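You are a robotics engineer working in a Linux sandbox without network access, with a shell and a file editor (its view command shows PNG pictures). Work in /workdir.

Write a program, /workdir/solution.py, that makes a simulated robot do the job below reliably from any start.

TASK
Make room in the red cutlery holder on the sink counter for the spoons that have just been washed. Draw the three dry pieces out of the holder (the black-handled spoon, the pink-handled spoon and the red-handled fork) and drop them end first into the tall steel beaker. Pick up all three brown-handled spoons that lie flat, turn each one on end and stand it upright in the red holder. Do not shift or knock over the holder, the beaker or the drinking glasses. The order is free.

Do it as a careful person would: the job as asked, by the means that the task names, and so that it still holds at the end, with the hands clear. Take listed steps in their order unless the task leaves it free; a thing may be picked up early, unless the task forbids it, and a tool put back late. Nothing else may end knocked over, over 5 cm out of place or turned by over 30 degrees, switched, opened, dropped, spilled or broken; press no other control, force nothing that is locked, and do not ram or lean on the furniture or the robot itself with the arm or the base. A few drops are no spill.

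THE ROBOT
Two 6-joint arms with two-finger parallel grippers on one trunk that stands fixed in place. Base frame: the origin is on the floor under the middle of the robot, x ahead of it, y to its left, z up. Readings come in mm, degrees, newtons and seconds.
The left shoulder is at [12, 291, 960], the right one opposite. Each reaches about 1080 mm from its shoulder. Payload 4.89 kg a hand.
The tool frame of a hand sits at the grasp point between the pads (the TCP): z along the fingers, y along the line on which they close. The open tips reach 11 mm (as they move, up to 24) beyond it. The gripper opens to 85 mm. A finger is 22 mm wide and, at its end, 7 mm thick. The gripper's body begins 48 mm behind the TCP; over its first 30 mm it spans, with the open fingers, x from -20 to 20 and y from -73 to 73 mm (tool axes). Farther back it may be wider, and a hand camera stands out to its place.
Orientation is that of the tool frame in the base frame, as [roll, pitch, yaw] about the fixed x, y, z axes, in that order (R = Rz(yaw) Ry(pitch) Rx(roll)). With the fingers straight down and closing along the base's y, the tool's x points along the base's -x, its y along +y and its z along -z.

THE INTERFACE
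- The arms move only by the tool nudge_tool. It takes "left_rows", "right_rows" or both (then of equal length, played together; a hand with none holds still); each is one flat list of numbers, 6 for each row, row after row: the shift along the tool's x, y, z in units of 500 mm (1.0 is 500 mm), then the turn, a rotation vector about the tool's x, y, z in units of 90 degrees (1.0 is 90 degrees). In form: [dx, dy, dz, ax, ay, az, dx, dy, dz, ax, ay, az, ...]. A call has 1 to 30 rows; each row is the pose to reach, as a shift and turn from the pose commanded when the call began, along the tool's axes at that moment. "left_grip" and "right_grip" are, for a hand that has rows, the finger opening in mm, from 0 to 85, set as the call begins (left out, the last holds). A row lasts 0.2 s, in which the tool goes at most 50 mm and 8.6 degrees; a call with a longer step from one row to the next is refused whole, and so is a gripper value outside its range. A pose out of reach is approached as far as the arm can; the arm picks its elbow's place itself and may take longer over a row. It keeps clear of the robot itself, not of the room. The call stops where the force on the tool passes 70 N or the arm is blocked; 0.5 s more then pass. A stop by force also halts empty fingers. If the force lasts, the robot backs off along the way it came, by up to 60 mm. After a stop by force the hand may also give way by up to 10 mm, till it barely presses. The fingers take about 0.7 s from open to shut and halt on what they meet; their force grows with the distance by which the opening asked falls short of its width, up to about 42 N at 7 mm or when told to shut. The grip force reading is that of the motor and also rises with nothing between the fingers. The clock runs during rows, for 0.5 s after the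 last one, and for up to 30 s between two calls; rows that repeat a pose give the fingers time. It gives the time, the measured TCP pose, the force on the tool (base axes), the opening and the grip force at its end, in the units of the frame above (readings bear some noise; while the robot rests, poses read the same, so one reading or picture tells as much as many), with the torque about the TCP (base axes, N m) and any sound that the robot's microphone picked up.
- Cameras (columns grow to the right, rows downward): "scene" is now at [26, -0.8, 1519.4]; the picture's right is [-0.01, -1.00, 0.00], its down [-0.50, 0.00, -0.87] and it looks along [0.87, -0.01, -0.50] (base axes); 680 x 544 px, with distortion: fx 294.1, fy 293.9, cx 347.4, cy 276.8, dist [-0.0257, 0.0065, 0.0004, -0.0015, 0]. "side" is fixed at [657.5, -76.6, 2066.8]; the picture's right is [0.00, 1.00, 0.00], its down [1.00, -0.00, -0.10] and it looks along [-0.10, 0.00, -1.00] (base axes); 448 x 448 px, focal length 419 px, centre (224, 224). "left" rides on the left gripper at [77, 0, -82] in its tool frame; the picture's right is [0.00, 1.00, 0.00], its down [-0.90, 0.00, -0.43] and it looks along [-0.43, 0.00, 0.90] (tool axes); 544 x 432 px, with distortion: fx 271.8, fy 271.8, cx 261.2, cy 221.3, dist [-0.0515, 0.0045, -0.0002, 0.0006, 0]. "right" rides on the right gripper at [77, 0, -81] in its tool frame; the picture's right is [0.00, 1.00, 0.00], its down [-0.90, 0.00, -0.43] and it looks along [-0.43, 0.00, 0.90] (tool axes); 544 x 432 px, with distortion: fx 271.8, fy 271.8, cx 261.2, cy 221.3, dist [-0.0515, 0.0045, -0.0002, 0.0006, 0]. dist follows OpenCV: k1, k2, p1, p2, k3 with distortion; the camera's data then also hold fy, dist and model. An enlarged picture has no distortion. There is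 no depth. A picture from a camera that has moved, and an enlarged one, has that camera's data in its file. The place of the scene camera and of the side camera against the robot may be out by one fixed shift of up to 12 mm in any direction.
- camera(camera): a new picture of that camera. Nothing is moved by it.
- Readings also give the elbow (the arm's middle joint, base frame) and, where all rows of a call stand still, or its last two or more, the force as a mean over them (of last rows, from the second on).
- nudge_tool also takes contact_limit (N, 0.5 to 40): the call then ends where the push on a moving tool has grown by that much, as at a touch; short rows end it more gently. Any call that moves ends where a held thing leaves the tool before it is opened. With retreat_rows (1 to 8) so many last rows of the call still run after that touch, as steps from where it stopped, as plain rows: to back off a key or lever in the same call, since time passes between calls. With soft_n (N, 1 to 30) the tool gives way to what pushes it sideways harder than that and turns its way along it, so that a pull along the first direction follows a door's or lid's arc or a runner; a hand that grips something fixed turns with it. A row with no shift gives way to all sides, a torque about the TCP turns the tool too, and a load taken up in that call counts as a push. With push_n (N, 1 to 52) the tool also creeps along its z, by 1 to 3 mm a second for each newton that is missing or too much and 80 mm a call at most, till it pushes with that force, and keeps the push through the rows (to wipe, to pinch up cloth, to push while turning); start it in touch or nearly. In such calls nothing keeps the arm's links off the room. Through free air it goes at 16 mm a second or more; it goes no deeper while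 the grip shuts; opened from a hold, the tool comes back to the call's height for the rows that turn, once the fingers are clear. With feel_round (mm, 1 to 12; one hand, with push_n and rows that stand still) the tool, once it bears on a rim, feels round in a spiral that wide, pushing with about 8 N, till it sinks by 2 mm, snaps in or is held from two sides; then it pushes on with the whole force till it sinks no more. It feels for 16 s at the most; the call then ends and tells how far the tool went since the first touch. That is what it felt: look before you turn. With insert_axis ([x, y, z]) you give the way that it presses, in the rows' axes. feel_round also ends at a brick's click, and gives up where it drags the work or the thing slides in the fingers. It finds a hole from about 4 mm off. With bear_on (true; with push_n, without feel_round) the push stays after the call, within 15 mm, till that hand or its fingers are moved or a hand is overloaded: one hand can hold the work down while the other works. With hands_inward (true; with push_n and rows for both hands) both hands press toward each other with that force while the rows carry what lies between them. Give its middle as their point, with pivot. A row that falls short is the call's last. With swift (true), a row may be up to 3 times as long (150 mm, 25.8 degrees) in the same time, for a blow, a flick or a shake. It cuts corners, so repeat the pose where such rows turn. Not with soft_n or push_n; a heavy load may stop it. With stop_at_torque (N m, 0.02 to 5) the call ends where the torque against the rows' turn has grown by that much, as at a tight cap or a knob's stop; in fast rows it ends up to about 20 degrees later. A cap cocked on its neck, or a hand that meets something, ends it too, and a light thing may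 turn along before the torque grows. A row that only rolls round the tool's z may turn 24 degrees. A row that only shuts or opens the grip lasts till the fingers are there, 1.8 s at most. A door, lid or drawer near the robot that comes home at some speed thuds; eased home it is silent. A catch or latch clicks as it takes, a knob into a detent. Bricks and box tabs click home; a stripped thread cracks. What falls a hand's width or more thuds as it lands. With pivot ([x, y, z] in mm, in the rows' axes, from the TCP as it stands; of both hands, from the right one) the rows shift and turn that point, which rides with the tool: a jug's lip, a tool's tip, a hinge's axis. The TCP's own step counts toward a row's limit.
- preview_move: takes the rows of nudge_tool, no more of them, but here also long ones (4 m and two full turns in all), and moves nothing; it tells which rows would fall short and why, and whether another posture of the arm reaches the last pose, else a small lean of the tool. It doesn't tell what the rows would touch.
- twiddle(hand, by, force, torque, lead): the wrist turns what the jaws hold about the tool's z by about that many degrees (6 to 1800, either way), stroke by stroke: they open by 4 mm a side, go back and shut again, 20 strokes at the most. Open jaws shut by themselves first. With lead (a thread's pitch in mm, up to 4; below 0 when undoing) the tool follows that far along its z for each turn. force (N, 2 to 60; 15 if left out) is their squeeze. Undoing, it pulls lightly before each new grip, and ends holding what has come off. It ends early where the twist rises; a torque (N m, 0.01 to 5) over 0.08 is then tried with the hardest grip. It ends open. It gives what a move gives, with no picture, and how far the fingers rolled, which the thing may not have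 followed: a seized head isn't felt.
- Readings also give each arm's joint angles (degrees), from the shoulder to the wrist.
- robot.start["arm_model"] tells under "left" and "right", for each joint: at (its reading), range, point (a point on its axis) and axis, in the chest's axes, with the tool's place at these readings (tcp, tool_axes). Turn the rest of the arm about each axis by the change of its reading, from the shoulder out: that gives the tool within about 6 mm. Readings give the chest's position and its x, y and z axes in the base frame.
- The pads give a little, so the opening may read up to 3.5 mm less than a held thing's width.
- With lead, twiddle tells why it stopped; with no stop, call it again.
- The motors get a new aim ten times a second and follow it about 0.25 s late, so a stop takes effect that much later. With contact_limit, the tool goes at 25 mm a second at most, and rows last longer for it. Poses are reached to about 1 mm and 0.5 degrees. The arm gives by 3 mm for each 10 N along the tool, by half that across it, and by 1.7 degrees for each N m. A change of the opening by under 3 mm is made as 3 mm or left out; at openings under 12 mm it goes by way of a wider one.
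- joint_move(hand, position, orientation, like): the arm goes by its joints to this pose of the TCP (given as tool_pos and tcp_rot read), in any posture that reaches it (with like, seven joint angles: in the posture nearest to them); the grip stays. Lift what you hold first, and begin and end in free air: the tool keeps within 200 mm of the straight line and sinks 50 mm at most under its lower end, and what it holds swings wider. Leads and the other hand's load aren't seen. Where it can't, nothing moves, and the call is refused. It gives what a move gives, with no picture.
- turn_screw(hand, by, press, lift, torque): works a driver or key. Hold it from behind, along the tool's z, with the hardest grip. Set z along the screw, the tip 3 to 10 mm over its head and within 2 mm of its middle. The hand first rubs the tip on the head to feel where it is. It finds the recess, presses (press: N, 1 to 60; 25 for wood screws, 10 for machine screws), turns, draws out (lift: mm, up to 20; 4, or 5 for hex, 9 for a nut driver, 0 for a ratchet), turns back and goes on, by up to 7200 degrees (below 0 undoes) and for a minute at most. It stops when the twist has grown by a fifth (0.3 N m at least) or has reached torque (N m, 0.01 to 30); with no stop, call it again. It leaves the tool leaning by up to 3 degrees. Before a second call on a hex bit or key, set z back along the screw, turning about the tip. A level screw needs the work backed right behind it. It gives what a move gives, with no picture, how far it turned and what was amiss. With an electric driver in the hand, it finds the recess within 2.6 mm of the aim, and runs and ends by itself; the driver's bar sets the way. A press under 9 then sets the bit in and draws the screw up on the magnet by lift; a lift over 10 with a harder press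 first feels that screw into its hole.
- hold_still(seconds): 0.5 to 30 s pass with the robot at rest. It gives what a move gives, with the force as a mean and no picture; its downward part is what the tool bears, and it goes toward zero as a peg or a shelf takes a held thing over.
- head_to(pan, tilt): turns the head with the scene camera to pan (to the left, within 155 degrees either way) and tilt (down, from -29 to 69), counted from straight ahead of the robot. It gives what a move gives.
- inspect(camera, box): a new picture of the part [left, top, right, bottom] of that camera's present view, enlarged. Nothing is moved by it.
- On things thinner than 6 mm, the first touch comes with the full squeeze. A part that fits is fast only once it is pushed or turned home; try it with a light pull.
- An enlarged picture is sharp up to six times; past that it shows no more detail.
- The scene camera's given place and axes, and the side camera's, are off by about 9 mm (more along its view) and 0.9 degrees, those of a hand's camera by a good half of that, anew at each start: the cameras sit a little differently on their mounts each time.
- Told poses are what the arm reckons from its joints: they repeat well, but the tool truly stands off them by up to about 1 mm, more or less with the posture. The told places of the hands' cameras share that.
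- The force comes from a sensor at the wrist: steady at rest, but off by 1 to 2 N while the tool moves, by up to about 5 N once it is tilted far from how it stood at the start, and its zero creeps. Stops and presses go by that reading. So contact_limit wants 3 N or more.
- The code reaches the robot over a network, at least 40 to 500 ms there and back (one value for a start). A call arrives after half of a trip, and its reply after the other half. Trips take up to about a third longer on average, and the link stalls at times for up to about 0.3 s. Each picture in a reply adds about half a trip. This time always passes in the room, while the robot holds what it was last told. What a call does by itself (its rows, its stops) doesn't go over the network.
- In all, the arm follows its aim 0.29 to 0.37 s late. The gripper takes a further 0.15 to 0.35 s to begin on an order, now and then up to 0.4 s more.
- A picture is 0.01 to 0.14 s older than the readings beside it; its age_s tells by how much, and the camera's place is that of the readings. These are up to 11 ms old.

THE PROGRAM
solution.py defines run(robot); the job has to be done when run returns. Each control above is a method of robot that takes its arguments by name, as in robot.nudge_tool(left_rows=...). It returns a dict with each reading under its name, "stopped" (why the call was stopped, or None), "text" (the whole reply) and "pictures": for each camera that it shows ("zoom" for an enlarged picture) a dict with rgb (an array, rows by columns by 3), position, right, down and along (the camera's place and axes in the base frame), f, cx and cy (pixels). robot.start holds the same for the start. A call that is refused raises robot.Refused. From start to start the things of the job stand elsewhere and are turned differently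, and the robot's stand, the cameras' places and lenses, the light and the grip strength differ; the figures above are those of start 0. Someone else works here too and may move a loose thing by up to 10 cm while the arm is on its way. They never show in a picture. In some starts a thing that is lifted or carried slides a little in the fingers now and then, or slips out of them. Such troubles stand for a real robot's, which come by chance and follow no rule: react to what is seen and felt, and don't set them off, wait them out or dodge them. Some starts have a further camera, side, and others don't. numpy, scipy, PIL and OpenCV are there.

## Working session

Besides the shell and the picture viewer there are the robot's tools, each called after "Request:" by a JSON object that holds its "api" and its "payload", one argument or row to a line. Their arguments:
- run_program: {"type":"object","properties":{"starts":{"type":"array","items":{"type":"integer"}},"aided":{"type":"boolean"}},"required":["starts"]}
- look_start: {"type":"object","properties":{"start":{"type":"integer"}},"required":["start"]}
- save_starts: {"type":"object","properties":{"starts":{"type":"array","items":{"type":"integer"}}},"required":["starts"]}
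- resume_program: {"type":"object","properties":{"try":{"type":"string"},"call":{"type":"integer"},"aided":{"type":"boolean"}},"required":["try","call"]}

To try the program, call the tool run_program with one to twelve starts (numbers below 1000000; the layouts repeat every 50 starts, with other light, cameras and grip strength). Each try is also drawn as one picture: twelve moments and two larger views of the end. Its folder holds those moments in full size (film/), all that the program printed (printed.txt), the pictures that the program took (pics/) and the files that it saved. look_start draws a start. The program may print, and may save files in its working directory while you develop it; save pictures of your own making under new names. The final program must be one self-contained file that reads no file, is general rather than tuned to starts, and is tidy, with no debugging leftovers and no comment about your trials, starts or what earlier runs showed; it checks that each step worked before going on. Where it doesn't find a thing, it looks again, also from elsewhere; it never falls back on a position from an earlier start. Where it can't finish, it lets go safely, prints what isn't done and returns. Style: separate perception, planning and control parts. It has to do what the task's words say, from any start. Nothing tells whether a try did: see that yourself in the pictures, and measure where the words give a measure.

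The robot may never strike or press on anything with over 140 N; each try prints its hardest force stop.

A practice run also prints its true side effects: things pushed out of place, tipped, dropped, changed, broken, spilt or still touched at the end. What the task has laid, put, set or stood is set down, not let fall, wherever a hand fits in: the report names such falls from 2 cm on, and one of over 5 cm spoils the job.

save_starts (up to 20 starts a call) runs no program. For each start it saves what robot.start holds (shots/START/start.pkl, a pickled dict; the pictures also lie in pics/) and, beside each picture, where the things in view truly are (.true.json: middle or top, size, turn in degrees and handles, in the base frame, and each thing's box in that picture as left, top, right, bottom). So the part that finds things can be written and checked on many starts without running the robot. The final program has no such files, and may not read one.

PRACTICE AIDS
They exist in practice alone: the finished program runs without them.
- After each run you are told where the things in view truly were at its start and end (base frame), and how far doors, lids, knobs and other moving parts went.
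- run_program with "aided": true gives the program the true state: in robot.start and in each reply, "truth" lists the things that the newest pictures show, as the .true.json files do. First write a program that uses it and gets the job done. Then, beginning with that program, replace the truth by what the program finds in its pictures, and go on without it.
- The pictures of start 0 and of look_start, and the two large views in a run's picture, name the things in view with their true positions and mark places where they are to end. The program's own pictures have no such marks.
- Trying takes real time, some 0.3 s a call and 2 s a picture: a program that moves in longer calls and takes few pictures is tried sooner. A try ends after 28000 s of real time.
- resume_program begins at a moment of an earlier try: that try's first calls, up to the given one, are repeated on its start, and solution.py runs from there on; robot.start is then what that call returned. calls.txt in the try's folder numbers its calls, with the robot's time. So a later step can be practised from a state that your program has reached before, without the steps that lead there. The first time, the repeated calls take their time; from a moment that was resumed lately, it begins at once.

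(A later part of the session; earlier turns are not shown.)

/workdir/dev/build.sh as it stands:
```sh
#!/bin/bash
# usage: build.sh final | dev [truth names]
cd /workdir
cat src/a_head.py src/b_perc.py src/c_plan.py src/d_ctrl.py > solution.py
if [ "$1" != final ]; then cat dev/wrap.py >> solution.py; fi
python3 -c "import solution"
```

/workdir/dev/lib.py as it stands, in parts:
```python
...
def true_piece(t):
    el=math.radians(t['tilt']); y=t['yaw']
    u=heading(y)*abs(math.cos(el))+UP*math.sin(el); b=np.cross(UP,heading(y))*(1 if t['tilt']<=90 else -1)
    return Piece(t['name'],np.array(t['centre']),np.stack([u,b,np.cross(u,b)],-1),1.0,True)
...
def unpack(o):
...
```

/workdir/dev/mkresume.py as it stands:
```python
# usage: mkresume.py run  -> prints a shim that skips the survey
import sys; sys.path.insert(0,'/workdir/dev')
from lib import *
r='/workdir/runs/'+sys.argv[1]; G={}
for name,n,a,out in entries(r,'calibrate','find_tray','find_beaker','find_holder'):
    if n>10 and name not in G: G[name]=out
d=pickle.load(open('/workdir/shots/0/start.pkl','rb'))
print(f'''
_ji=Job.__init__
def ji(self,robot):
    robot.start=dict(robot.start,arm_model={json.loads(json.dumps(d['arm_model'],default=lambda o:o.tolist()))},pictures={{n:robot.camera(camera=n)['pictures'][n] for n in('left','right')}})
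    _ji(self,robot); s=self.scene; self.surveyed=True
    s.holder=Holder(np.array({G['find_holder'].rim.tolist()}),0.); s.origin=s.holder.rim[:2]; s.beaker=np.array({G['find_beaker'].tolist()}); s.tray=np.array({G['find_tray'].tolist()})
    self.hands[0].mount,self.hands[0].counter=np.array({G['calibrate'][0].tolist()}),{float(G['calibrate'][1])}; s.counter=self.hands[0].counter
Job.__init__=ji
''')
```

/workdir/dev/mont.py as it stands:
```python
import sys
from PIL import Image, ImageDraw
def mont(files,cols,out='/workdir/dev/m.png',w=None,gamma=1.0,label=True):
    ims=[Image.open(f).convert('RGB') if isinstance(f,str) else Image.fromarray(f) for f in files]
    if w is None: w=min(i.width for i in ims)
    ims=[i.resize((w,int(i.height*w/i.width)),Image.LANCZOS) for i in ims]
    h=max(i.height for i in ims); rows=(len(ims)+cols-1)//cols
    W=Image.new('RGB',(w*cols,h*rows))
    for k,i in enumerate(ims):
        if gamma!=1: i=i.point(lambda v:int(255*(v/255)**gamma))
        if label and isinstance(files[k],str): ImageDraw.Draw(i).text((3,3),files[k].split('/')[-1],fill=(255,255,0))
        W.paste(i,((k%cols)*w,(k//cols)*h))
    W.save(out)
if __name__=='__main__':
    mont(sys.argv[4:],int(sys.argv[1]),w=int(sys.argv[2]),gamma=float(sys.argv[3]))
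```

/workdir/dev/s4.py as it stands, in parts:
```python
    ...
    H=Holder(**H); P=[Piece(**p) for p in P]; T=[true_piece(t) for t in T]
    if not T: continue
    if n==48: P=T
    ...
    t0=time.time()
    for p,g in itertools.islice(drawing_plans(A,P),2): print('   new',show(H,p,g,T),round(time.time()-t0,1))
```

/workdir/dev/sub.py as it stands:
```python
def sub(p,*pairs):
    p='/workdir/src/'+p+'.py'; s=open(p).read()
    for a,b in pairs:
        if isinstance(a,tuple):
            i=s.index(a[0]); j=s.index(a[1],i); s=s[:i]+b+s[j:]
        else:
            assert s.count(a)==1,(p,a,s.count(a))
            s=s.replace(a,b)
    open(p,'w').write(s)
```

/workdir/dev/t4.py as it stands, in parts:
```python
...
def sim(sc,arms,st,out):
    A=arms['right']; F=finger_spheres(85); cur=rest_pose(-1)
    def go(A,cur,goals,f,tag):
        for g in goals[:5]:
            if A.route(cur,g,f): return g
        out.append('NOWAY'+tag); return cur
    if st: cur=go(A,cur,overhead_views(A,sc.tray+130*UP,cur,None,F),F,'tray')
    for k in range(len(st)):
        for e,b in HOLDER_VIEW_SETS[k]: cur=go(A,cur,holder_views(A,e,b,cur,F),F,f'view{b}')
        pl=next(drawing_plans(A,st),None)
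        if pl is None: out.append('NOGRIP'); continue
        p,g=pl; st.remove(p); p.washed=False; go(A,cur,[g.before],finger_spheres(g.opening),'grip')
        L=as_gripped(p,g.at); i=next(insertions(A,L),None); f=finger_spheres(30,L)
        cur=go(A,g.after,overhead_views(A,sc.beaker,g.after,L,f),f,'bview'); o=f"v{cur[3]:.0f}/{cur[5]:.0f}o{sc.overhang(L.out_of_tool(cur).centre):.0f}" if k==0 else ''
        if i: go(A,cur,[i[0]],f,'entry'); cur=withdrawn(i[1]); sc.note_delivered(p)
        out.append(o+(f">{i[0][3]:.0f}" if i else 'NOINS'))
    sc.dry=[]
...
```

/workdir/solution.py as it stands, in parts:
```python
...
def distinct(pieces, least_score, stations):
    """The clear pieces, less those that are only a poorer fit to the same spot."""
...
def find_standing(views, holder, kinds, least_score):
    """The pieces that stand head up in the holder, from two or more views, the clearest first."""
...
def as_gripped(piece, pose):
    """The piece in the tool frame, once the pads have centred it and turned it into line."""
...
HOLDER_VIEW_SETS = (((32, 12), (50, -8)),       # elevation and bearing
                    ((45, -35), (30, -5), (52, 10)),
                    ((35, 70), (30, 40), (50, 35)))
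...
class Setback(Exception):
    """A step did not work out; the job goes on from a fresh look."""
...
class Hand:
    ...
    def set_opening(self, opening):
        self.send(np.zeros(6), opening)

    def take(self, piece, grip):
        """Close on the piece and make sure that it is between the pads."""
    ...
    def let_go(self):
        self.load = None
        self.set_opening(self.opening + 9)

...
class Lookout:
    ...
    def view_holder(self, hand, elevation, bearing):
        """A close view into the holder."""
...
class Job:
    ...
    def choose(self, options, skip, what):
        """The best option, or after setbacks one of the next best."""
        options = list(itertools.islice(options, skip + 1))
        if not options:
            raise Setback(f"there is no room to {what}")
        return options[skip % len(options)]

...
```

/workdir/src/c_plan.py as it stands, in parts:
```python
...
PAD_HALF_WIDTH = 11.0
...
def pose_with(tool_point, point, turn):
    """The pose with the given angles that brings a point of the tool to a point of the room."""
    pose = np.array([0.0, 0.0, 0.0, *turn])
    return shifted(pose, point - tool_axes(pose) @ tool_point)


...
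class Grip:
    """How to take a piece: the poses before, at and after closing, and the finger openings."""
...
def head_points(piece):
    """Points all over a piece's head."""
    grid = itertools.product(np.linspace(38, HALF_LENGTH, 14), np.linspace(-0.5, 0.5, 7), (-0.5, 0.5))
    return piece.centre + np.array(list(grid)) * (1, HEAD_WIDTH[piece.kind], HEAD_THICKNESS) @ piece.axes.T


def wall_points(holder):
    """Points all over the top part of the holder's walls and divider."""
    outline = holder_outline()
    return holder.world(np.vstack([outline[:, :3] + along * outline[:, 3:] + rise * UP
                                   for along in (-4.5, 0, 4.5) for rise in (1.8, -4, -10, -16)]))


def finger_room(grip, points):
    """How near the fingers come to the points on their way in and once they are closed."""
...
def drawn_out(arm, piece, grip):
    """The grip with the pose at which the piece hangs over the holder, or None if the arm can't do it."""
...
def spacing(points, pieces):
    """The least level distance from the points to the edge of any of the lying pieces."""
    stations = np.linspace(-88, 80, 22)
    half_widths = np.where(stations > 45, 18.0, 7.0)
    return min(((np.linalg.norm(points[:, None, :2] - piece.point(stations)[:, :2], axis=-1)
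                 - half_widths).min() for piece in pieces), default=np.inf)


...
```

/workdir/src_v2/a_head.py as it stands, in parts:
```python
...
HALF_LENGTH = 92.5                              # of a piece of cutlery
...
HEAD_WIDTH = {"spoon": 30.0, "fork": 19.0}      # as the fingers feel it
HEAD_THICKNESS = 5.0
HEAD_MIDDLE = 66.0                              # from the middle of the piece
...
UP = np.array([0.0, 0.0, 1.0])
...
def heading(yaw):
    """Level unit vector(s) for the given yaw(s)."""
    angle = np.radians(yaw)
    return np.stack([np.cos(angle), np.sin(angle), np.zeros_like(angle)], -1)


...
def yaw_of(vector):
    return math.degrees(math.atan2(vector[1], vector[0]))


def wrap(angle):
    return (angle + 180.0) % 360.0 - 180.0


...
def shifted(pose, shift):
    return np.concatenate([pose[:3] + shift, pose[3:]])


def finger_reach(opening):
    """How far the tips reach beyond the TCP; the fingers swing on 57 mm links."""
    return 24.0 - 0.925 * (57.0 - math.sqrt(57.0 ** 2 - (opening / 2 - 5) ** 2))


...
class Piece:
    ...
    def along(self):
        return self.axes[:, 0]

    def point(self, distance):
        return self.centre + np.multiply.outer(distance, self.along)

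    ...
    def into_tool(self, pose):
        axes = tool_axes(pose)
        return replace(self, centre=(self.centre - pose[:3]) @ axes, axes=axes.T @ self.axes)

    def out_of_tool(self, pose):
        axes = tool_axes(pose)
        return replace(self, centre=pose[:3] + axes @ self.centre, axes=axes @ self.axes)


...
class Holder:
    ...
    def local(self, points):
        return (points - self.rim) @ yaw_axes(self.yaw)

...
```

View /workdir/dev/m.png

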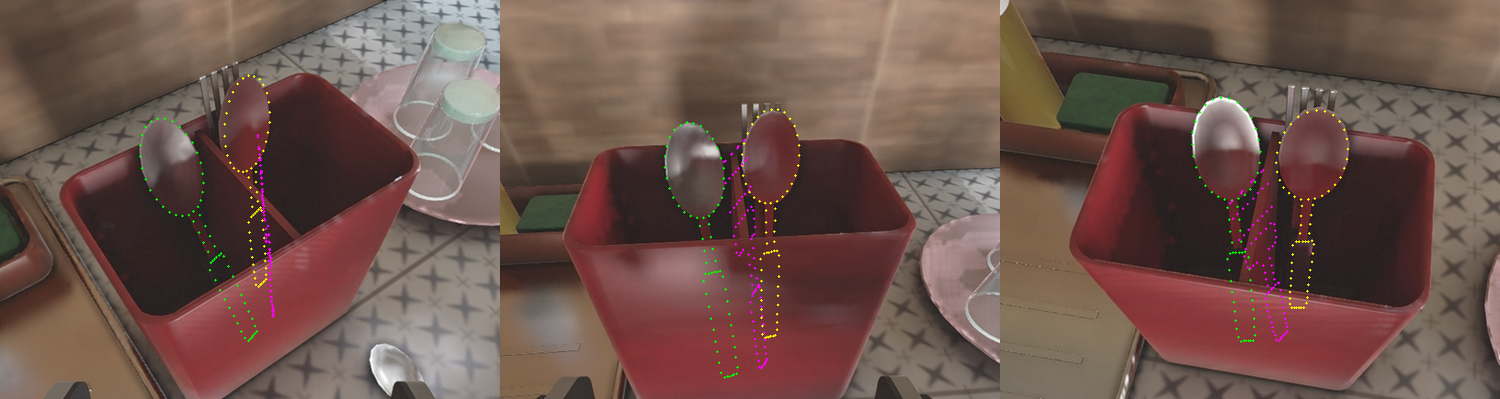

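```bash
cd /workdir && cat > dev/p2.py <<'E'
import sys; sys.path.insert(0,'/workdir/dev')
from sub import sub
sub('c_plan',
(("def standing_grips(","def drawn_out("),'''def crowding(room):
    """The cost of a finger passing this close. The holder tips at a touch too light to be felt."""
    return 3 * max(4 - room, 0) ** 2


def standing_grips(scene, piece, by_faces):
    """(cost, grip) for the ways to close on the top of a standing piece: on its edges or its faces."""
    width = HEAD_THICKNESS if by_faces else HEAD_WIDTH[piece.kind]
    opening = width + 20 if by_faces else max(map(HEAD_WIDTH.get, scene.dry)) + 9
    top = piece.point(HALF_LENGTH)
    for sign, most_roll, skew in itertools.product((1, -1), (8, 30), range(-28, 29, 7)):
        closing = sign * piece.axes[:, 2 if by_faces else 1]
        slope, yaw = math.degrees(math.asin(closing[2])), wrap(yaw_of(closing) - 90 + skew)
        if abs(yaw) > 110 or most_roll > 8 > abs(slope):
            continue
        roll = np.clip(slope, -most_roll, most_roll)
        lean = math.degrees(math.asin(piece.along @ heading(yaw)))
        over_rim = top[2] - scene.holder.rim[2] - 1.5 - abs(math.radians(roll)) * (opening / 2 + 7)
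        for pitch, (bite, cost) in itertools.product(range(38, 81, 7), ((over_rim, 0), (14, 6), (8, 14))):
            spot = top - bite * piece.along / piece.along[2] + 2 * heading(yaw)
            middle = pose_with((-PAD_HALF_WIDTH, 0, finger_reach(width)), spot, (yaw, roll, pitch))
            cost += (abs(skew) + abs(slope - roll) + 0.3 * abs(pitch - max(52, 55 - lean))
                     + 10 * max(7 - bite, 0) + 0.5 * max(abs(yaw) - 30, 0) + 15 * by_faces)
            for aside in (0, -1.5, 1.5, -3, 3):
                at = shifted(middle, aside * closing)
                yield (cost + abs(aside) / 2 + crowding((opening - width) / 2 - abs(aside)),
                       Grip(shifted(at, 42 * UP - 22 * heading(yaw)), at, at, opening, width))


'''),
(("def drawing_plans(","def spacing("),'''def drawing_plans(arm, pieces):
    """(piece, grip) for the standing pieces, the best first: clearly seen, in front, with room round it."""
    scene = arm.scene
    pieces = sorted(pieces, key=lambda piece: scene.holder.local(piece.point(HEAD_MIDDLE - 20))[0])
    walls, heads = wall_points(scene.holder), np.array([head_points(piece) for piece in pieces])
    order, served = itertools.count(), set()
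    queue = sorted((cost + 4 * k + 200 * max(0.72 - piece.score, 0), next(order), False, k, by_faces, grip)
                   for (k, piece), by_faces in itertools.product(enumerate(pieces), (False, True))
                   for cost, grip in standing_grips(scene, piece, by_faces))
    while queue:
        cost, _, measured, k, by_faces, grip = heapq.heappop(queue)
        if (k, by_faces) in served:
            continue
        if not measured:
            others = np.delete(heads, k, axis=0).reshape(-1, 3)
            cost += crowding(finger_room(grip, others)) + crowding(finger_room(grip, walls) + 2.5)
            grip.info = (round(finger_room(grip, others), 1), round(finger_room(grip, walls), 1))
            heapq.heappush(queue, (cost, next(order), True, k, by_faces, grip))
        elif whole := drawn_out(arm, pieces[k], grip):
            served.add((k, by_faces))
            whole.info = (round(cost, 1), *grip.info)
            yield pieces[k], whole


'''))
E
python3 dev/p2.py; sed -i 's/    if not T: continue/    if not P and n!=48: continue/; s/A=arms\[.right.\]/A=arms["right"]; sc.dry=[t.kind for t in T]/' dev/s4.py; python3 dev/s4.py
```

```text
013_start10 29
   old s[ 37 -20   9] w30 [-1  0 52] lvl2 true room 2.3 wall 5.6()
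   new s[ 37 -20   9] w30 [ 6  0 52] lvl2 true room 3.4 wall 5.6(7.4, 3.6, 5.6) 0.2
   new s[42 27 14] w30 [35  0 52] lvl2 true room -3.7 wall 1.9(27.7, 6.4, 1.9) 0.9
013_start10 52
   old s[42 27 14] w30 [ 8 -1 52] lvl2 true room -0.1 wall 3.6()
   new f[ 46 -17  22] w19 [ 2  0 52] lvl14 true room 3.3 wall 14.0(19.2, 3.6, 14.0) 1.0
   new s[42 27 14] w30 [ 8 -1 52] lvl2 true room 1.2 wall 4.0(29.5, 1.5, 4.0) 1.7
013_start10 75
   old f[ 46 -17  22] w19 [ 0  0 52] lvl2 true room 99.0 wall 2.1()
   new f[ 46 -17  22] w19 [ 0  0 52] lvl2 true room 99.0 wall 2.1(0.0, 5000.0, 2.1) 0.1
   new f[ 46 -17  22] w5 [90 10 52] lvl5 true room 99.0 wall 3.5(45.6, 5000.0, 3.5) 0.1
014_start2 27
   old s[ 36 -20  10] w30 [-4 -1 52] lvl2 true room 1.9 wall 5.7()
   new s[ 36 -20  10] w30 [-4 -1 52] lvl2 true room 1.9 wall 5.7(5.7, 2.6, 5.7) 0.2
   new s[42 27 14] w30 [36  0 52] lvl2 true room -4.4 wall 1.7(28.1, 6.2, 1.7) 0.9
014_start2 36
   old s[42 27 14] w30 [11  1 52] lvl2 true room -3.8 wall 2.7()
   new s[ 31 -20  24] w30 [ 5  1 52] lvl2 true room 3.0 wall 6.5(11.0, 7.5, 6.5) 0.3
   new s[42 27 14] w30 [32  1 38] lvl6 true room -0.3 wall 5.6(33.3, 3.6, 5.6) 1.5
014_start2 46
   old s[42 26 14] w30 [ 8  0 52] lvl2 true room -2.6 wall 3.4()
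   new s[42 26 14] w30 [ 8  0 52] lvl2 true room -2.6 wall 3.4(7.0, 5000.0, 3.4) 0.2
   new s[42 26 14] w5 [91  8 52] lvl4 true room 0.5 wall 3.2(71.8, 5000.0, 3.2) 3.7
014_start2 67
   old s[ 33 -21  25] w30 [ 2 -1 52] lvl2 true room 1.6 wall 5.7()
   new s[ 33 -21  25] w30 [ 2 -1 52] lvl2 true room 1.6 wall 5.7(0.0, 5000.0, 5.7) 0.1
   new s[ 33 -21  25] w5 [92  3 52] lvl3 true room -5.4 wall 1.8(46.7, 5000.0, 1.8) 0.1
014_start2 88
   old f[ 46 -17  23] w19 [ 0  0 52] lvl2 true room 99.0 wall 2.4()
   new f[ 46 -17  23] w19 [ 0  0 52] lvl2 true room 99.0 wall 2.4(0.0, 5000.0, 2.4) 0.1
   new f[ 46 -17  23] w5 [90  9 52] lvl5 true room 99.0 wall 3.5(46.3, 5000.0, 3.5) 0.1
016_start22 49
   old s[41 26 15] w30 [ 6  0 52] lvl2 true room -0.3 wall 5.0()
   new s[41 26 15] w30 [-15   0  59] lvl2 true room 4.8 wall 2.3(30.1, 4.3, 2.3) 2.7
   new f[ 47 -16  19] w19 [ 8  2 59] lvl11 true room 4.4 wall 10.2(30.5, 3.2, 10.2) 2.7
016_start24 57
   old s[38 29 25] w30 [ 1  0 52] lvl2 true room 3.6 wall 6.1()
   new s[38 29 25] w30 [ 1  0 52] lvl2 true room 3.6 wall 6.1(0.7, 3.7, 6.1) 0.1
   new f[ 45 -17  23] w19 [ 0  0 52] lvl2 true room 1.1 wall 2.5(31.4, 1.1, 2.5) 1.6
016_start24 68
   old s[30 34 25] w30 [ 4  0 52] lvl2 true room 8.7 wall 8.5()
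   new s[30 34 25] w30 [ 4  0 59] lvl2 true room 8.7 wall 8.0(0.2, 9.1, 8.0) 0.1
   new f[ 45 -17  23] w19 [ 1  1 52] lvl2 true room 4.8 wall 2.2(4.8, 4.4, 2.2) 0.1
017_start61 38
   old s[42 27 14] w30 [10  0 52] lvl2 true room -3.0 wall 3.3()
   new s[ 31 -20  24] w30 [ 5 -1 52] lvl2 true room 2.7 wall 5.8(4.0, 6.7, 5.8) 0.2
   new s[42 27 14] w30 [38  0 38] lvl6 true room 1.8 wall 5.8(43.0, 4.3, 5.8) 2.8
017_start75 36
   old s[41 27 15] w30 [ 6 -1 52] lvl2 true room -4.2 wall 5.2()
   new s[ 31 -18  24] w30 [-6  0 59] lvl2 true room 3.9 wall 5.6(6.5, 3.6, 5.6) 0.2
   new s[41 27 15] w30 [34 -1 38] lvl7 true room 2.7 wall 7.4(41.4, 5.2, 7.4) 2.2
017_start75 48
   old s[-48 -17  15] w30 [ 0  0 66] lvl2 true room 3.4 wall 3.3()
   new s[-48 -17  15] w30 [ 0  0 73] lvl2 true room 3.4 wall 2.8(1.2, 3.4, 2.8) 0.2
   new s[40 49  3] w30 [ 1  0 52] lvl-11 true room 99.0 wall 0.1(44.4, 5000.0, 0.1) 3.8
```

```bash
cd /workdir && cat > dev/s6.py <<'E'
from lib import *
for r in sorted(glob.glob('/workdir/runs/01[3467]_*')):
    if not os.path.exists(r+'/log.pkl'): continue
    try: L=pickle.load(open(r+'/log.pkl','rb'))
    except Exception: continue
    o=[];last=None
    for name,n,a,out in L:
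        if name!='look': continue
        if a[1] is None:
            if o and o[-1]!='|': o.append('|')
            continue
        v=a[0][1]; load=unpack(a[1]); p=load.out_of_tool(v['hand_pose'])
        T=[true_piece(t) for t in v['truth'] if t['name'] in('spoon','fork')]
        if not T: continue
        t=min(T,key=lambda t:np.linalg.norm(t.centre-p.centre))
        if np.linalg.norm(t.centre-p.centre)>50: continue
        h=t.into_tool(v['hand_pose']); s=np.arange(-92,93,0.5); q=h.point(s); tip=finger_reach(min(v['hand_opening'],85))
        inside=(np.abs(q[:,0])<11)&(q[:,2]<tip)
        o.append(f"{'W' if load.washed else load.kind[0]}{inside.sum()/2:.0f}")
    print(r[-11:],*o)
E
python3 dev/s6.py
```

```text
013_start10 s9 s9 s9 s8 | s14 s13 s13 s13 | f20 f19 f20 f20 | W9 W9 W8 W7 | W8 W8 W8 W6 | W8 W8 W6 W8
013_start12 s8 s8 s8 s8 | s14 s14 s15 s14 s14 s15 s14 | f22 f20 f20 f18 | W6 W6 W8 W8 | W6 W6 W4 W8 | W4 W4 W4 W5
013_start14 s8 s10 s8 s9 | s14 s14 s14 s14 | f20 f20 f20 f20 | W8 W8 W6 W8 | W8 W8 W6 W8 | W6 W6 W6 W8
013_start17 s10 s8 s8 s9 | s14 s14 s14 s14 | f19 f19 f19 f19 | W8 W8 W5 W4 | W8 W8 W6 W10 | W8 W8 W6 W6
013_start20 s8 s10 s8 s8 | s11 s13 s13 s13 | f19 f20 f19 f20 | W8 W8 W6 W6 | W8 W8 W4 W8 | W7 W7 W6 W7
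/013_start5 s8 s8 s7 s8 | s12 s10 s10 s10 | f20 f20 f20 f18 | W6 W6 W7 W6 | W6 W6 W6 W7 | W8 W10 W7 W6
/013_start7 s6 s6 s6 s6 | s12 s11 s12 s12 | f20 f20 f20 f18 | W6 W6 W6 W7 | W6 W6 W6 W7 | W6 W6 W7 W6
/013_start8 s8 s9 s8 s9 | s12 s13 s13 s12 | f20 f21 f20 f20 | W8 W8 W4 W8 | W7 W7 W6 W8 | W6 W6 W7 W9
014_start13 s10 s10 s10 s9 | s16 s15 s16 s14 | f22 f22 f22 f22 | W7 W7 W6 W8 | W8 W8 W8 W10 | W6 W6 W7 W10
014_start15 s10 s10 s9 s10 | s12 s13 s12 s12 | f22 f22 f20 f20 | W5 W5 W8 W7 | W7 W7 W7 W6 | W4 W6 W4 W10
014_start16 s6 s5 s6 s6 | s12 s12 s12 s8 | f18 f19 f18 f18 | W6 W6 W4 W8 | W7 W7 W10 W9 | W9 W9 W8 W10 |
/014_start2 s12 s14 s12 s12 | s4 s2 s3 s1 | f20 f20 f20 f20 | W6 W6 W8 W7 | W6 W6 W6 W8 | W7 W7 W6 W10
/014_start3 s8 s8 s10 s9 | s13 s12 s12 s10 | f4 f4 f4 f4 | W10 W10 W11 W12 | W8 W8 W6 W8 | W7 W7 W8 W9
/014_start4 s10 s10 s10 s10 | s12 s12 s13 s12 s12 s13 s12 | f20 f20 f21 f21 | W8 W8 W4 W9 | W4 W4 W6 W6 | W6 W6 W4 W9
/014_start6 s8 s7 s8 s9 | s11 s12 s12 s11 | f20 f18 f14 f14 | W7 W7 W8 W8 | W7 W7 W7 W8 | W10 W10 W9 W10
016_start22 s9 s10 s9 s9 | s14 s14 s14 s13 | f17 f18 f16 f16 | W6 W6 W8 W8 | W6 W6 W5 W6 | W8 W8 W8 W8
016_start23 s10 s8 s9 s8 | s14 s12 s13 s14 | f22 f21 f22 f21 | W9 W9 W8 W10 | W11 W11 W8 W9 | W6 W8 W7 W8
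016_start24 s8 s10 s10 s10 | f19 f18 f19 f18 | s21 s19 s18 s18 s16 s16 s16 | W7 W9 W8 W10 | W8 W8 W6 W8 | W7 W7 W8 W8
016_start25 s10 s10 s10 s10 | s14 s12 s12 s12 | f19 f20 f20 f19 | W8 W8 W7 W10 | W10 W10 W7 W8 | W8 W8 W5 W8
016_start26 s8 s8 s8 s8 | s14 s14 s12 s12 | f20 f20 f20 f19 | W7 W7 W6 W8 | W5 W5 W5 W6 | W8 W8 W5 W8
016_start27 s8 s10 s10 s10 | s13 s13 s14 s13 | f20 f20 f20 f20 | W7 W7 W5 W8 | W8 W8 W6 W8 | W6 W6 W6 W7
016_start28 s10 s10 s10 s10 | s14 s14 s12 s14 | f22 f22 f22 f22 | W7 W9 W8 W8 | W7 W7 W7 W9 | W6 W6 W6 W8 |
016_start29 s10 s8 s10 s10 | s12 s10 s12 s14 | f20 f20 f20 f19 | W6 W6 W6 W8 | W8 W8 W7 W10 | W8 W8 W8 W10
017_start50 s8 s8 s8 s9 | s12 s8 s8 s8 | f18 f17 f18 f18 | W8 W8 W6 W6 | W7 W7 W6 W9 | W8 W8 W8 W9
017_start51 s8 s8 s8 s8 | s12 s12 s12 s12 | f16 f16 f15 f16 | W6 W6 W6 W10 | W9 W9 W7 W10 | W8 W8 W10 W9
017_start59 s8 s8 s8 s8 | s13 s12 s13 s12 | f20 f20 f20 f20 | W6 W6 W6 W9 | W6 W8 W4 W8 | W7 W7 W7 W10
017_start61 s14 s12 s14 s13 | s15 s14 s11 s12 | f20 f20 f18 f16 | W6 W6 W6 W8 | W8 W8 W7 W9 |
017_start69 s13 s13 s14 s12 | s18 s18 s18 s18 | f22 f22 f22 f22 | W6 W6 W4 W7 | W6 W6 W5 W6 | W6 W6 W7 W10
017_start74 s10 s9 s10 s10 | s14 s11 s12 s10 | f19 f20 f20 f20 | W7 W7 W8 W10 | W8 W8 W6 W10 | W7 W7 W6 W10 |
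017_start75
017_start77 s10 s9 s8 s6 | s13 s10 s8 s9 | f20 f18 f19 f18 | W8 W6 W6 W9 | W8 W8 W6 W10 | W8 W8 W5 W8
```

```bash
cd /workdir && cat > dev/p3.py <<'E'
import sys; sys.path.insert(0,'/workdir/dev')
from sub import sub
sub('c_plan',
(("def crowding(","def drawn_out("),'''def crowding(room, wanted):
    """The cost of a finger passing this close. The holder tips at a touch too light to be felt."""
    return 40 * max(1 - room / wanted, 0) ** 2


def standing_grips(scene, piece, by_faces):
    """(cost, grip) for the ways to close on the top of a standing piece: on its edges or its faces."""
    width = HEAD_THICKNESS if by_faces else HEAD_WIDTH[piece.kind]
    opening = width + 20 if by_faces else max(map(HEAD_WIDTH.get, scene.dry)) + 9
    top = piece.point(HALF_LENGTH)
    for sign, most_roll, skew in itertools.product((1, -1), (8, 30), range(-28, 29, 7)):
        closing = sign * piece.axes[:, 2 if by_faces else 1]
        slope, yaw = math.degrees(math.asin(closing[2])), wrap(yaw_of(closing) - 90 + skew)
        if abs(yaw) > 110 or most_roll > 8 > abs(slope):
            continue
        roll = np.clip(slope, -most_roll, most_roll)
        lean = math.degrees(math.asin(piece.along @ heading(yaw)))
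        over_rim = top[2] - scene.holder.rim[2] - 1.5 - abs(math.radians(roll)) * (opening / 2 + 7)
        bites = [bite for bite in over_rim + np.array([-11, -5, 0, 3, 7, 11, 15]) if 7 < bite < 24]
        for pitch, bite in itertools.product(range(38, 81, 7), bites):
            spot = top - bite * piece.along / piece.along[2] + 2 * heading(yaw)
            middle = pose_with((-PAD_HALF_WIDTH, 0, finger_reach(width)), spot, (yaw, roll, pitch))
            cost = (abs(skew) + abs(slope - roll) + 0.5 * abs(pitch - max(52, 55 - lean))
                    + 1.5 * (over_rim - min(bite, 20)) + 0.5 * max(abs(yaw) - 30, 0) + 25 * by_faces)
            for aside in (0, -1.5, 1.5, -3, 3):
                at = shifted(middle, aside * closing)
                yield (cost + abs(aside) / 2 + crowding((opening - width) / 2 - abs(aside), 3.5),
                       Grip(shifted(at, 42 * UP - 22 * heading(yaw)), at, at, opening, width))


'''),
("cost += crowding(finger_room(grip, others)) + crowding(finger_room(grip, walls) + 2.5)","cost += crowding(finger_room(grip, others), 3.0) + crowding(finger_room(grip, walls), 2.5)"))
E
python3 dev/p3.py; python3 dev/s4.py
```

```text
013_start10 29
   old s[ 37 -20   9] w30 [-1  0 52] lvl2 true room 2.3 wall 5.6()
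   new s[ 37 -20   9] w30 [-1  0 52] lvl2 true room 2.3 wall 5.6(1.7, 2.4, 5.6) 1.3
   new s[42 27 14] w30 [ 7  0 52] lvl7 true room 0.1 wall 7.1(18.5, 3.0, 7.1) 2.5
013_start10 52
   old s[42 27 14] w30 [ 8 -1 52] lvl2 true room -0.1 wall 3.6()
   new s[42 27 14] w30 [ 8 -1 52] lvl-1 true room 1.1 wall 3.0(17.0, 1.3, 3.0) 2.7
   new f[ 46 -17  22] w19 [ 2  0 52] lvl13 true room 3.2 wall 12.6(21.3, 2.9, 12.6) 3.1
013_start10 75
   old f[ 46 -17  22] w19 [ 0  0 52] lvl2 true room 99.0 wall 2.1()
   new f[ 46 -17  22] w19 [ 0  0 52] lvl2 true room 99.0 wall 2.1(2.1, 5000.0, 2.1) 0.1
   new f[ 46 -17  22] w5 [90 10 52] lvl5 true room 99.0 wall 3.5(56.2, 5000.0, 3.5) 0.2
014_start2 27
   old s[ 36 -20  10] w30 [-4 -1 52] lvl2 true room 1.9 wall 5.7()
   new s[ 36 -20  10] w30 [-4 -1 52] lvl2 true room 1.9 wall 5.7(0.7, 2.6, 5.7) 1.0
   new s[42 27 14] w30 [ 8  0 52] lvl7 true room -0.2 wall 6.6(18.8, 2.7, 6.6) 2.3
014_start2 36
   old s[42 27 14] w30 [11  1 52] lvl2 true room -3.8 wall 2.7()
   new s[ 31 -20  24] w30 [ 5  1 52] lvl2 true room 3.0 wall 6.5(14.5, 7.5, 6.5) 1.5
   new s[42 27 14] w30 [39  1 38] lvl2 true room 0.1 wall 1.7(43.7, 1.8, 1.7) 5.2
014_start2 46
   old s[42 26 14] w30 [ 8  0 52] lvl2 true room -2.6 wall 3.4()
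   new s[42 26 14] w30 [ 8  0 52] lvl-1 true room -2.8 wall 2.4(2.6, 5000.0, 2.4) 0.4
   new s[42 26 14] w5 [77 20 52] lvl5 true room -3.0 wall 2.2(72.9, 5000.0, 2.2) 6.7
014_start2 67
   old s[ 33 -21  25] w30 [ 2 -1 52] lvl2 true room 1.6 wall 5.7()
   new s[ 33 -21  25] w30 [ 2 -1 52] lvl2 true room 1.6 wall 5.7(4.0, 5000.0, 5.7) 0.1
   new s[ 33 -21  25] w5 [92  3 52] lvl3 true room -6.0 wall 2.1(62.8, 5000.0, 2.1) 0.1
014_start2 88
   old f[ 46 -17  23] w19 [ 0  0 52] lvl2 true room 99.0 wall 2.4()
   new f[ 46 -17  23] w19 [ 0  0 52] lvl2 true room 99.0 wall 2.4(1.6, 5000.0, 2.4) 0.1
   new f[ 46 -17  23] w5 [90  9 52] lvl5 true room 99.0 wall 3.5(56.9, 5000.0, 3.5) 0.2
016_start22 49
   old s[41 26 15] w30 [ 6  0 52] lvl2 true room -0.3 wall 5.0()
   new s[41 26 15] w30 [ 6  0 52] lvl-1 true room 2.3 wall 4.0(22.5, 1.9, 4.0) 3.6
   new f[ 47 -16  19] w19 [ 8  2 59] lvl7 true room 3.9 wall 7.0(26.0, 2.2, 7.0) 4.1
016_start24 57
   old s[38 29 25] w30 [ 1  0 52] lvl2 true room 3.6 wall 6.1()
   new s[38 29 25] w30 [ 1  0 52] lvl2 true room 3.6 wall 6.1(5.7, 3.7, 6.1) 0.1
   new f[ 45 -17  23] w19 [ 0  0 52] lvl2 true room 1.1 wall 2.5(24.1, 1.1, 2.5) 0.8
016_start24 68
   old s[30 34 25] w30 [ 4  0 52] lvl2 true room 8.7 wall 8.5()
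   new s[30 34 25] w30 [ 4  0 59] lvl2 true room 8.7 wall 8.0(4.8, 9.1, 8.0) 0.3
   new f[ 45 -17  23] w19 [ 1  1 52] lvl2 true room 3.3 wall 2.2(6.4, 2.9, 2.2) 0.3
017_start61 38
   old s[42 27 14] w30 [10  0 52] lvl2 true room -3.0 wall 3.3()
   new s[ 31 -20  24] w30 [ 5 -1 52] lvl2 true room 2.7 wall 5.8(7.9, 6.7, 5.8) 1.4
   new s[42 27 14] w30 [38  0 38] lvl7 true room 2.4 wall 6.5(39.3, 5.1, 6.5) 5.9
017_start75 36
   old s[41 27 15] w30 [ 6 -1 52] lvl2 true room -4.2 wall 5.2()
   new s[ 31 -18  24] w30 [-6  0 52] lvl7 true room 3.9 wall 10.6(11.5, 4.3, 10.6) 0.9
   new s[41 27 15] w30 [34 -1 38] lvl7 true room 2.4 wall 7.1(37.7, 4.9, 7.1) 3.8
017_start75 48
   old s[-48 -17  15] w30 [ 0  0 66] lvl2 true room 3.4 wall 3.3()
   new s[-48 -17  15] w30 [ 0  0 73] lvl2 true room 3.4 wall 2.8(0.0, 3.4, 2.8) 0.6
   new s[40 49  3] w30 [ 1  0 52] lvl-10 true room 99.0 wall 0.7(49.0, 5000.0, 0.7) 8.2
```

```bash
cd /workdir && cat > dev/p4.py <<'E'
import sys; sys.path.insert(0,'/workdir/dev')
from sub import sub
sub('c_plan',
("+ 1.5 * (over_rim - min(bite, 20)) + 0.5","+ 350 / bite - 350 / max(over_rim, 7) + 0.5"))
E
python3 dev/p4.py; sed -i 's/drawing_plans(A,P),2)/drawing_plans(A,P),1)/' dev/s4.py; python3 dev/s4.py | grep -v old | paste - -
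```

```text
013_start10 29	   new s[ 37 -20   9] w30 [ 6  0 52] lvl-1 true room 3.5 wall 2.5(-6.7, 3.2, 2.5) 1.6
013_start10 52	   new s[42 27 14] w30 [ 8 -1 52] lvl-1 true room 1.1 wall 3.0(15.7, 1.3, 3.0) 2.2
013_start10 75	   new f[ 46 -17  22] w19 [ 0  0 52] lvl2 true room 99.0 wall 2.1(0.8, 5000.0, 2.1) 0.1
014_start2 27	   new s[ 36 -20  10] w30 [-4 -1 52] lvl-1 true room 1.7 wall 3.1(-5.9, 1.8, 3.1) 1.5
014_start2 36	   new s[ 31 -20  24] w30 [ 5  1 52] lvl2 true room 3.0 wall 6.5(11.0, 7.5, 6.5) 1.6
014_start2 46	   new s[42 26 14] w30 [ 8  0 52] lvl-1 true room -2.8 wall 2.4(1.4, 5000.0, 2.4) 0.4
014_start2 67	   new s[ 33 -21  25] w30 [ 2 -1 52] lvl2 true room 1.6 wall 5.7(0.0, 5000.0, 5.7) 0.1
014_start2 88	   new f[ 46 -17  23] w19 [ 0  0 52] lvl2 true room 99.0 wall 2.4(0.1, 5000.0, 2.4) 0.1
016_start22 49	   new s[41 26 15] w30 [ 6  0 52] lvl-1 true room 2.3 wall 4.0(22.1, 1.9, 4.0) 4.1
016_start24 57	   new s[38 29 25] w30 [ 1  0 52] lvl2 true room 3.6 wall 6.1(0.6, 3.7, 6.1) 0.2
016_start24 68	   new s[30 34 25] w30 [ 4  0 59] lvl2 true room 8.7 wall 8.0(0.4, 9.1, 8.0) 0.3
017_start61 38	   new s[ 31 -20  24] w30 [ 5 -1 52] lvl2 true room 2.7 wall 5.8(4.0, 6.7, 5.8) 1.0
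017_start75 36	   new s[ 31 -18  24] w30 [-6  0 59] lvl2 true room 3.9 wall 5.6(7.5, 3.6, 5.6) 0.8
017_start75 48	   new s[-48 -17  15] w30 [ 0  0 73] lvl2 true room 3.4 wall 2.8(0.0, 3.4, 2.8) 0.8
```

```bash
cd /workdir && cat > dev/p5.py <<'E'
import sys; sys.path.insert(0,'/workdir/dev')
from sub import sub
sub('c_plan',
("""            grip.info = (round(finger_room(grip, others), 1), round(finger_room(grip, walls), 1))
""",""),("""            whole.info = (round(cost, 1), *grip.info)
""",""))
sub('d_ctrl',
(("HOLDER_VIEW_SETS = ","CALIBRATION_POSES"),'''HOLDER_LOOKS = (                                # the least score to act on; (elevation, bearing) of each view
    (0.72, ((32, 12), (50, -8))),
    (0.64, ((45, -35), (30, -5), (52, 10))),
    (0.56, ((35, 70), (30, 40), (50, 35))),
    (0.50, ((88, 10), (105, 10))))
'''),
(("        angles = HOLDER_VIEW_SETS","        piece, grip = self.choose(drawing"),'''        least_score, angles = HOLDER_LOOKS[(self.blank_looks + self.tries // 2) % len(HOLDER_LOOKS)]
        views = [self.lookout.view_holder(hand, *pair) for pair in angles]
        pieces = find_standing(views, scene.holder, scene.dry)
        if all(piece.score < least_score for piece in pieces):
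            self.blank_looks += 1
            scene.holder_emptied = self.blank_looks == len(HOLDER_LOOKS)
            return
'''),
("""        hand.take(piece, grip)
        self.blank_looks = 0
""","""        hand.set_opening(0)
        if "spoon" in scene.dry and hand.feels(HEAD_WIDTH["spoon"]):    # also if a fork hid it
            piece, grip = replace(piece, kind="spoon"), replace(grip, width=HEAD_WIDTH["spoon"])
        hand.hold(piece, grip)
        self.blank_looks = 0
"""),
(("    def take(self, piece, grip):","    def let_go("),'''    def feels(self, width):
        return abs(self.opening - width) < 4

    def hold(self, piece, grip):
        """Make sure that the fingers have closed on the piece; open them again if they have not."""
        width = self.opening
        if not self.feels(grip.width):
            self.set_opening(grip.opening)
            raise Setback(f"the fingers closed to {width:.0f} mm instead of {grip.width:.0f} mm")
        self.load, self.load_width = as_gripped(piece, self.pose), width

'''),
("""        hand.take(replace(piece, centre""","""        hand.set_opening(0)
        hand.hold(replace(piece, centre"""))
sub('b_perc',("def find_standing(views, holder, kinds, least_score):","def find_standing(views, holder, kinds):"),
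("distinct(candidates, least_score, np.array([HEAD_MIDDLE]))","distinct(candidates, 0.5, np.array([HEAD_MIDDLE]))"))
E
python3 dev/p5.py; sed -i 's/HOLDER_VIEW_SETS\[k\]/(HOLDER_LOOKS[k][1]+(HOLDER_LOOKS[3][1] if k==2 else ()))/' dev/t4.py
(python3 dev/t4.py 0 > dev/o0.txt &  python3 dev/t4.py 1 > dev/o1.txt; wait); cat dev/o0.txt dev/o1.txt | grep -c . ; grep -h "NO\|LEFT" dev/o0.txt dev/o1.txt; head -3 dev/o0.txt; dev/build.sh dev; python3 dev/mkresume.py 017_start75 >> solution.py; sed -n 28,44p runs/017_start75/calls.txt | cut -c1-120
```

```text
30
0 v270/25o0>-30 >-30 >-30 r32(-19,-48) rT150d56 r32(-19,48) l24(-30,34) 11
2 v270/25o0>-30 >-30 >-30 r32(-19,-48) l32(-19,48) lT90d0 l32(-11,32) 15
4 v240/25o0>-30 >-30 >-30 r32(-19,-48) r32(-19,48) lT-120d0 l32(-11,32) 19
28 77.4 s nudge_tool
29 79.4 s nudge_tool
30 82.6 s nudge_tool
31 84.0 s nudge_tool
32 85.5 s nudge_tool
33 87.9 s nudge_tool
34 88.1 s inspect
35 91.3 s nudge_tool
36 91.5 s inspect
37 98.6 s nudge_tool
38 100.6 s nudge_tool
39 103.8 s nudge_tool
40 109.5 s nudge_tool
41 111.1 s nudge_tool
42 112.5 s nudge_tool
43 115.0 s nudge_tool
44 115.1 s inspect
```

Request:
{"api": "resume_program", "payload": {
  "try": "017_start75",
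  "call": 42,
  "aided": true
}}

```text
start 75: the program ran to its end; ended at 397 s after 72 calls; force stops 0; side effects: spoon is still touched; picture: runs/022_start75/film.png
truly, at the start (base frame, mm): spoon middle [841.0, 1.0, 1011.0], turned -1.0 degrees; steel beaker middle [661.0, -384.0, 995.0], turned 143.0 degrees; fork middle [873.0, 3.0, 1016.0], turned 0.0 degrees; spoon middle [854.0, 38.0, 1013.0], turned 16.0 degrees; spoon middle [759.0, 412.0, 927.0], turned 24.0 degrees; spoon middle [657.0, 81.0, 924.0], turned 176.0 degrees; spoon middle [646.0, -50.0, 924.0], turned -42.0 degrees
truly, at the end (base frame, mm): spoon middle [814.0, 3.0, 1013.0], turned 177.0 degrees; steel beaker middle [661.0, -384.0, 995.0], turned 143.0 degrees; fork middle [823.0, 7.0, 1013.0], turned 175.0 degrees; spoon middle [835.0, 60.0, 1007.0], turned 28.0 degrees; spoon middle [759.0, 412.0, 927.0], turned 24.0 degrees; cutlery holder top [833.0, 20.0, 924.0], turned -92.0 degrees; spoon middle [657.0, 81.0, 924.0], turned 176.0 degrees; spoon middle [646.0, -50.0, 924.0], turned -42.0 degrees; cutlery holder middle [833.0, 20.0, 1002.0], turned -92.0 degrees; sponge middle [1020.0, 195.0, 943.0]; lid middle [1020.0, 285.0, 1152.0], turned -90.0 degrees; dish soap bottle middle [1020.0, 285.0, 1043.0], turned -90.0 degrees; soap caddy middle [1020.0, 235.0, 943.0], turned -90.0 degrees; drinking glass middle [860.0, -227.0, 970.0], turned -90.0 degrees; drinking glass middle [925.0, -285.0, 970.0], turned -90.0 degrees; glass tray middle [880.0, -285.0, 930.0], turned -90.0 degrees
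closed to 0 mm instead of 30 mm
Setback: a finger met something on its way to a piece in the holder
Setback: the fingers closed to 14 mm instead of 5 mm
Setback: the fingers closed to 37 mm instead of 30 mm
Setback: the right arm has no free way
Setback: the right arm has no free way
Setback: the right arm has no free way
Setback: the right arm has no free way
Setback: the right arm has no free way
Setback: the right arm has no free way
Setback: the right arm has no free way
Not done: a dry spoon is not in the beaker; a dry spoon is not in the beaker; a dry fork is not in the beaker; a washed spoon is not in the holder; a washed spoon is not in the holder; a washed spoon is not in the holder
```

```bash
cd /workdir && cat dev/tr.sh; W=230 dev/tr.sh runs/022_start75 1 200 find_holder
```

```text
#!/bin/bash
# usage: tr.sh run from to [grep -v pattern]
sed -n "$2,$3p" /workdir/runs/$1/trace.txt | grep -v "${4:-xxxx}" | sed -E 's/ +/ /g; s/ q7 [-0-9.]+//; s/\[ /[/g; s/([0-9]{2,})\.[0-9]?([] ,])/\1\2/g; s/stopped in row//; s/\((left|right) hand\)//; s/the force on the tool changed.*/TOUCH/' | cut -c1-${W:-190}sed: can't read /workdir/runs/runs/022_start75/trace.txt: No such file or directory
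```

```bash
cd /workdir && W=200 dev/tr.sh 022_start75 1 200 find_holder
```

```text
 T spoo(822,3,1013 y180 t108 f924) stee(661,-384,995 y143 t0 f920) fork(831,4,1013 y178 t109 f924) spoo(841,53,1007 y22 t62 f923) spoo(759,412,927 y24 t0 f923) spoo(657,81,924 y176 t0 f920) spoo(646,-
> draw
 #3 t115 r [708 -12 1093 6.4 0.2 65] o 85 F [-1.4, 1.7, 3.8] 
 #5 t118 r [716 39 1134 -8.5 -0.2 47] o 85 F [-1.2, 1.4, 2.6] 
 find_standing 5.9s spoon[841 53 1007] y24 e62 s0.93; spoon[838 48 1012] y36 e70 s0.62 
 #7 t131 r [716 39 1133 -8.4 -0.2 47] o 39 F [-0.9, 1.5, 2.9] 
 #8 t138 r [689 27 1094 -98 0.1 0.2] o 39 F [0.0, -0.3, 0.4] 
 #9 t142 r [645 10 1131 124 -0.2 -0. ] o 39 F [0.2, -0.4, 0.4] 
 #10 t147 r [838 41 1151 41 7.3 51] o 39 F [-3.1, 0.6, 1.2] 
 #11 t150 r [855 56 1110 41 7.3 51] o 38 F [-2.9, 0.5, 1.8] 
 #12 t152 r [856 56 1110 41 6.9 52] o 0.0 F [-2.7, 0.6, 1.3] 
 #13 t153 r [856 56 1110 41 6.9 52] o 38 F [-2.6, 1.0, 1.4] 
Setback: the fingers closed to 0 mm instead of 30 mm
 #14 t155 r [856 55 1170 41 6.9 52] o 38 F [-2.7, 0.9, 0.8] 
> draw
 #15 t162 r [708 -11 1147 138 0.2 0.2] o 85 F [-0.7, -0.3, 0.8] 
 #16 t167 r [709 -11 1110 -70 0.1 -0.2] o 85 F [-0.4, -0.3, 0.7] 
 #17 t172 r [709 -12 1093 6.1 0. 65] o 85 F [-2.1, 1.4, 3.5] 
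 #19 t175 r [715 39 1135 -8.1 0.1 47] o 85 F [-1.3, 1.2, 2.2] 
 find_standing 5.8s spoon[841 53 1007] y24 e62 s0.93; spoon[854 46 1016] y120 e78 s0.56 
 #21 t188 r [716 39 1134 -8. 0.1 47] o 39 F [-1.1, 1.2, 1.9] 
 #22 t195 r [686 27 1094 -97 -0.1 -0. ] o 39 F [-0.1, -0.2, 0.4] 
 #23 t200 r [645 9.3 1129 132 -0.2 -0.1] o 39 F [0.3, 0.3, -0.2] 
 #24 t205 r [826 35 1148 57 -10 51] o 39 F [-2.4, 0.7, 1.0] 
 #25 t208 r [838 53 1107 57 -10 52] o 39 F [-2.8, 0.3, 1.7] 
 #26 t209 r [838 53 1107 57 -10 52] o 0.0 F [-2.8, 0.5, 1.7] 
 #27 t211 r [838 53 1107 57 -10 52] o 38 F [-2.7, 0.3, 1.9] 
Setback: the fingers closed to 0 mm instead of 30 mm
 #28 t213 r [838 53 1167 57 -10 52] o 38 F [-2.4, 0.5, 1.0] 
> draw
 #29 t219 r [619 -0.2 1107 139 -7. 36] o 85 F [-0.3, -1.5, -0.9] 
 #30 t223 r [620 -0. 1083 -96 -2.4 12] o 85 F [0.5, -0.4, 0.9] 
 #31 t228 r [734 94 1123 -35 -0.1 52] o 85 F [-0.3, 1.6, 3.7] 
 #33 t231 r [706 31 1087 -4.8 0. 67] o 85 F [-1.3, 1.5, 3.9] 
 #35 t235 r [718 -1. 1138 9.8 0.1 45] o 85 F [-1.8, 2.2, 2.1] 
 find_standing 8.9s spoon[841 53 1007] y24 e62 s0.93 
 #37 t253 r [719 -0.9 1138 9.9 0.1 45] o 25 F [-2.4, 1.9, 2.2] 
 #38 t260 r [718 -0.8 1141 -80 -0.2 -0. ] o 25 F [-0.6, -0.3, 0.0] 
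 #39 t264 r [719 -0.9 1143 139 0.2 -0.2] o 25 F [-0.7, -0.4, 0.1] 
 #40 t269 r [866 42 1146 63 7.9 45] o 25 F [-2.2, 0.1, 0.6] 
 #41 t272 r [874 57 1113 63 8.1 45] o 25 F [-2.7, 0.2, 0.2]  13 : TOUCH
 #42 t274 r [866 41 1145 63 7.9 44] o 25 F [-2.5, -0.2, 0.1] 
Setback: a finger met something on its way to a piece in the holder
 #43 t275 r [866 41 1165 63 7.9 44] o 25 F [-2.4, 0.1, 0.1] 
> draw
 #44 t281 r [620 0. 1153 138 0.1 -0.1] o 85 F [-0.5, -0.2, 0.7] 
 #45 t285 r [620 0.5 1133 -97 -0.2 -0.4] o 85 F [-0.4, -0.5, 1.0] 
 #46 t290 r [734 94 1123 -35 -0.3 52] o 85 F [0.0, 1.4, 3.7] 
 T spoo(841,60,1007 y30 t63 f922)
 #48 t295 r [706 32 1087 -4.6 0.2 67] o 85 F [-1.5, 2.3, 3.9] 
 #50 t298 r [718 -1.1 1138 9.7 0.1 45] o 85 F [-2.5, 1.9, 2.1] 
 find_standing 8.9s spoon[841 60 1006] y32 e60 s0.90; spoon[813 -17 1012] y129 e69 s0.52 
 #52 t317 r [719 -1. 1139 9.6 0.1 45] o 25 F [-2.2, 1.8, 1.6] 
 #53 t323 r [719 -1. 1143 -73 -0.2 0.4] o 25 F [-0.1, -1.0, 0.9] 
 #54 t327 r [718 -0.8 1149 153 -0.3 -0. ] o 25 F [-0.1, -0.3, -0.2] 
 #55 t332 r [786 -26 1154 84 -13 51] o 25 F [-3.0, -0.7, 1.0] 
 #56 t335 r [788 -4.8 1111 83 -13 52] o 25 F [-1.5, -0.3, 1.9] 
 #57 t341 r [788 -4.8 1113 83 -13 52] o 14 F [-2.1, -0.1, 4.1] 
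 #58 t342 r [788 -4.5 1111 83 -13 52] o 25 F [-2.6, -0.3, 1.2] 
Setback: the fingers closed to 14 mm instead of 5 mm
 #59 t344 r [788 -4.6 1151 83 -13 52] o 25 F [-2.5, 0.0, 0.3] 
> draw
 #60 t346 r [791 -118 1096 70 -0.1 55] o 85 F [-2.9, -0.3, 1.5] 
 T spoo(813,3,1013 y177 t108 f924) fork(822,6,1013 y175 t109 f924) spoo(835,59,1007 y28 t63 f922) cutl(833,19,1002 y-92 t0 f920)
 #62 t350 r [725 -62 1088 37 -0. 67] o 85 F [-3.1, 0.9, 3.0] 
 #64 t354 r [728 -48 1134 33 -0.1 47] o 85 F [-2.4, 1.4, 1.3] 
 find_standing 9.1s spoon[836 58 1005] y31 e59 s0.60 
 #66 t368 r [728 -48 1135 33 -0.1 47] o 39 F [-2.4, 1.6, 1.4] 
 #67 t374 r [681 -97 1106 169 -0.3 26] o 39 F [0.9, -0.8, -0.3] 
 #68 t379 r [633 -145 1078 -53 -0.2 6.4] o 39 F [-0.3, 0.0, 1.1] 
 #69 t384 r [842 91 1142 -12 -7.8 52 ] o 39 F [-0.9, 1.4, 3.1] 
 #70 t389 r [864 89 1097 -12 -7.9 52 ] o 39 F [-0.9, 1.1, 4.5] 
 #71 t394 r [863 89 1097 -12 -8.1 52 ] o 37 F [-0.4, 2.1, 5.5] 
 #72 t396 r [864 89 1096 -12 -8.1 51] o 38 F [-0.5, 1.2, 3.3] 
Setback: the fingers closed to 37 mm instead of 30 mm
> draw
Setback: the right arm has no free way
> draw
Setback: the right arm has no free way
> draw
Setback: the right arm has no free way
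> draw
Setback: the right arm has no free way
> draw
Setback: the right arm has no free way
> draw
Setback: the right arm has no free way
Setback: the right arm has no free way
Not done: a dry spoon is not in the beaker; a dry spoon is not in the beaker; a dry fork is not in the beaker; a washed spoon is not in the holder; a washed spoon is not in the holder; a washed spoon 
```

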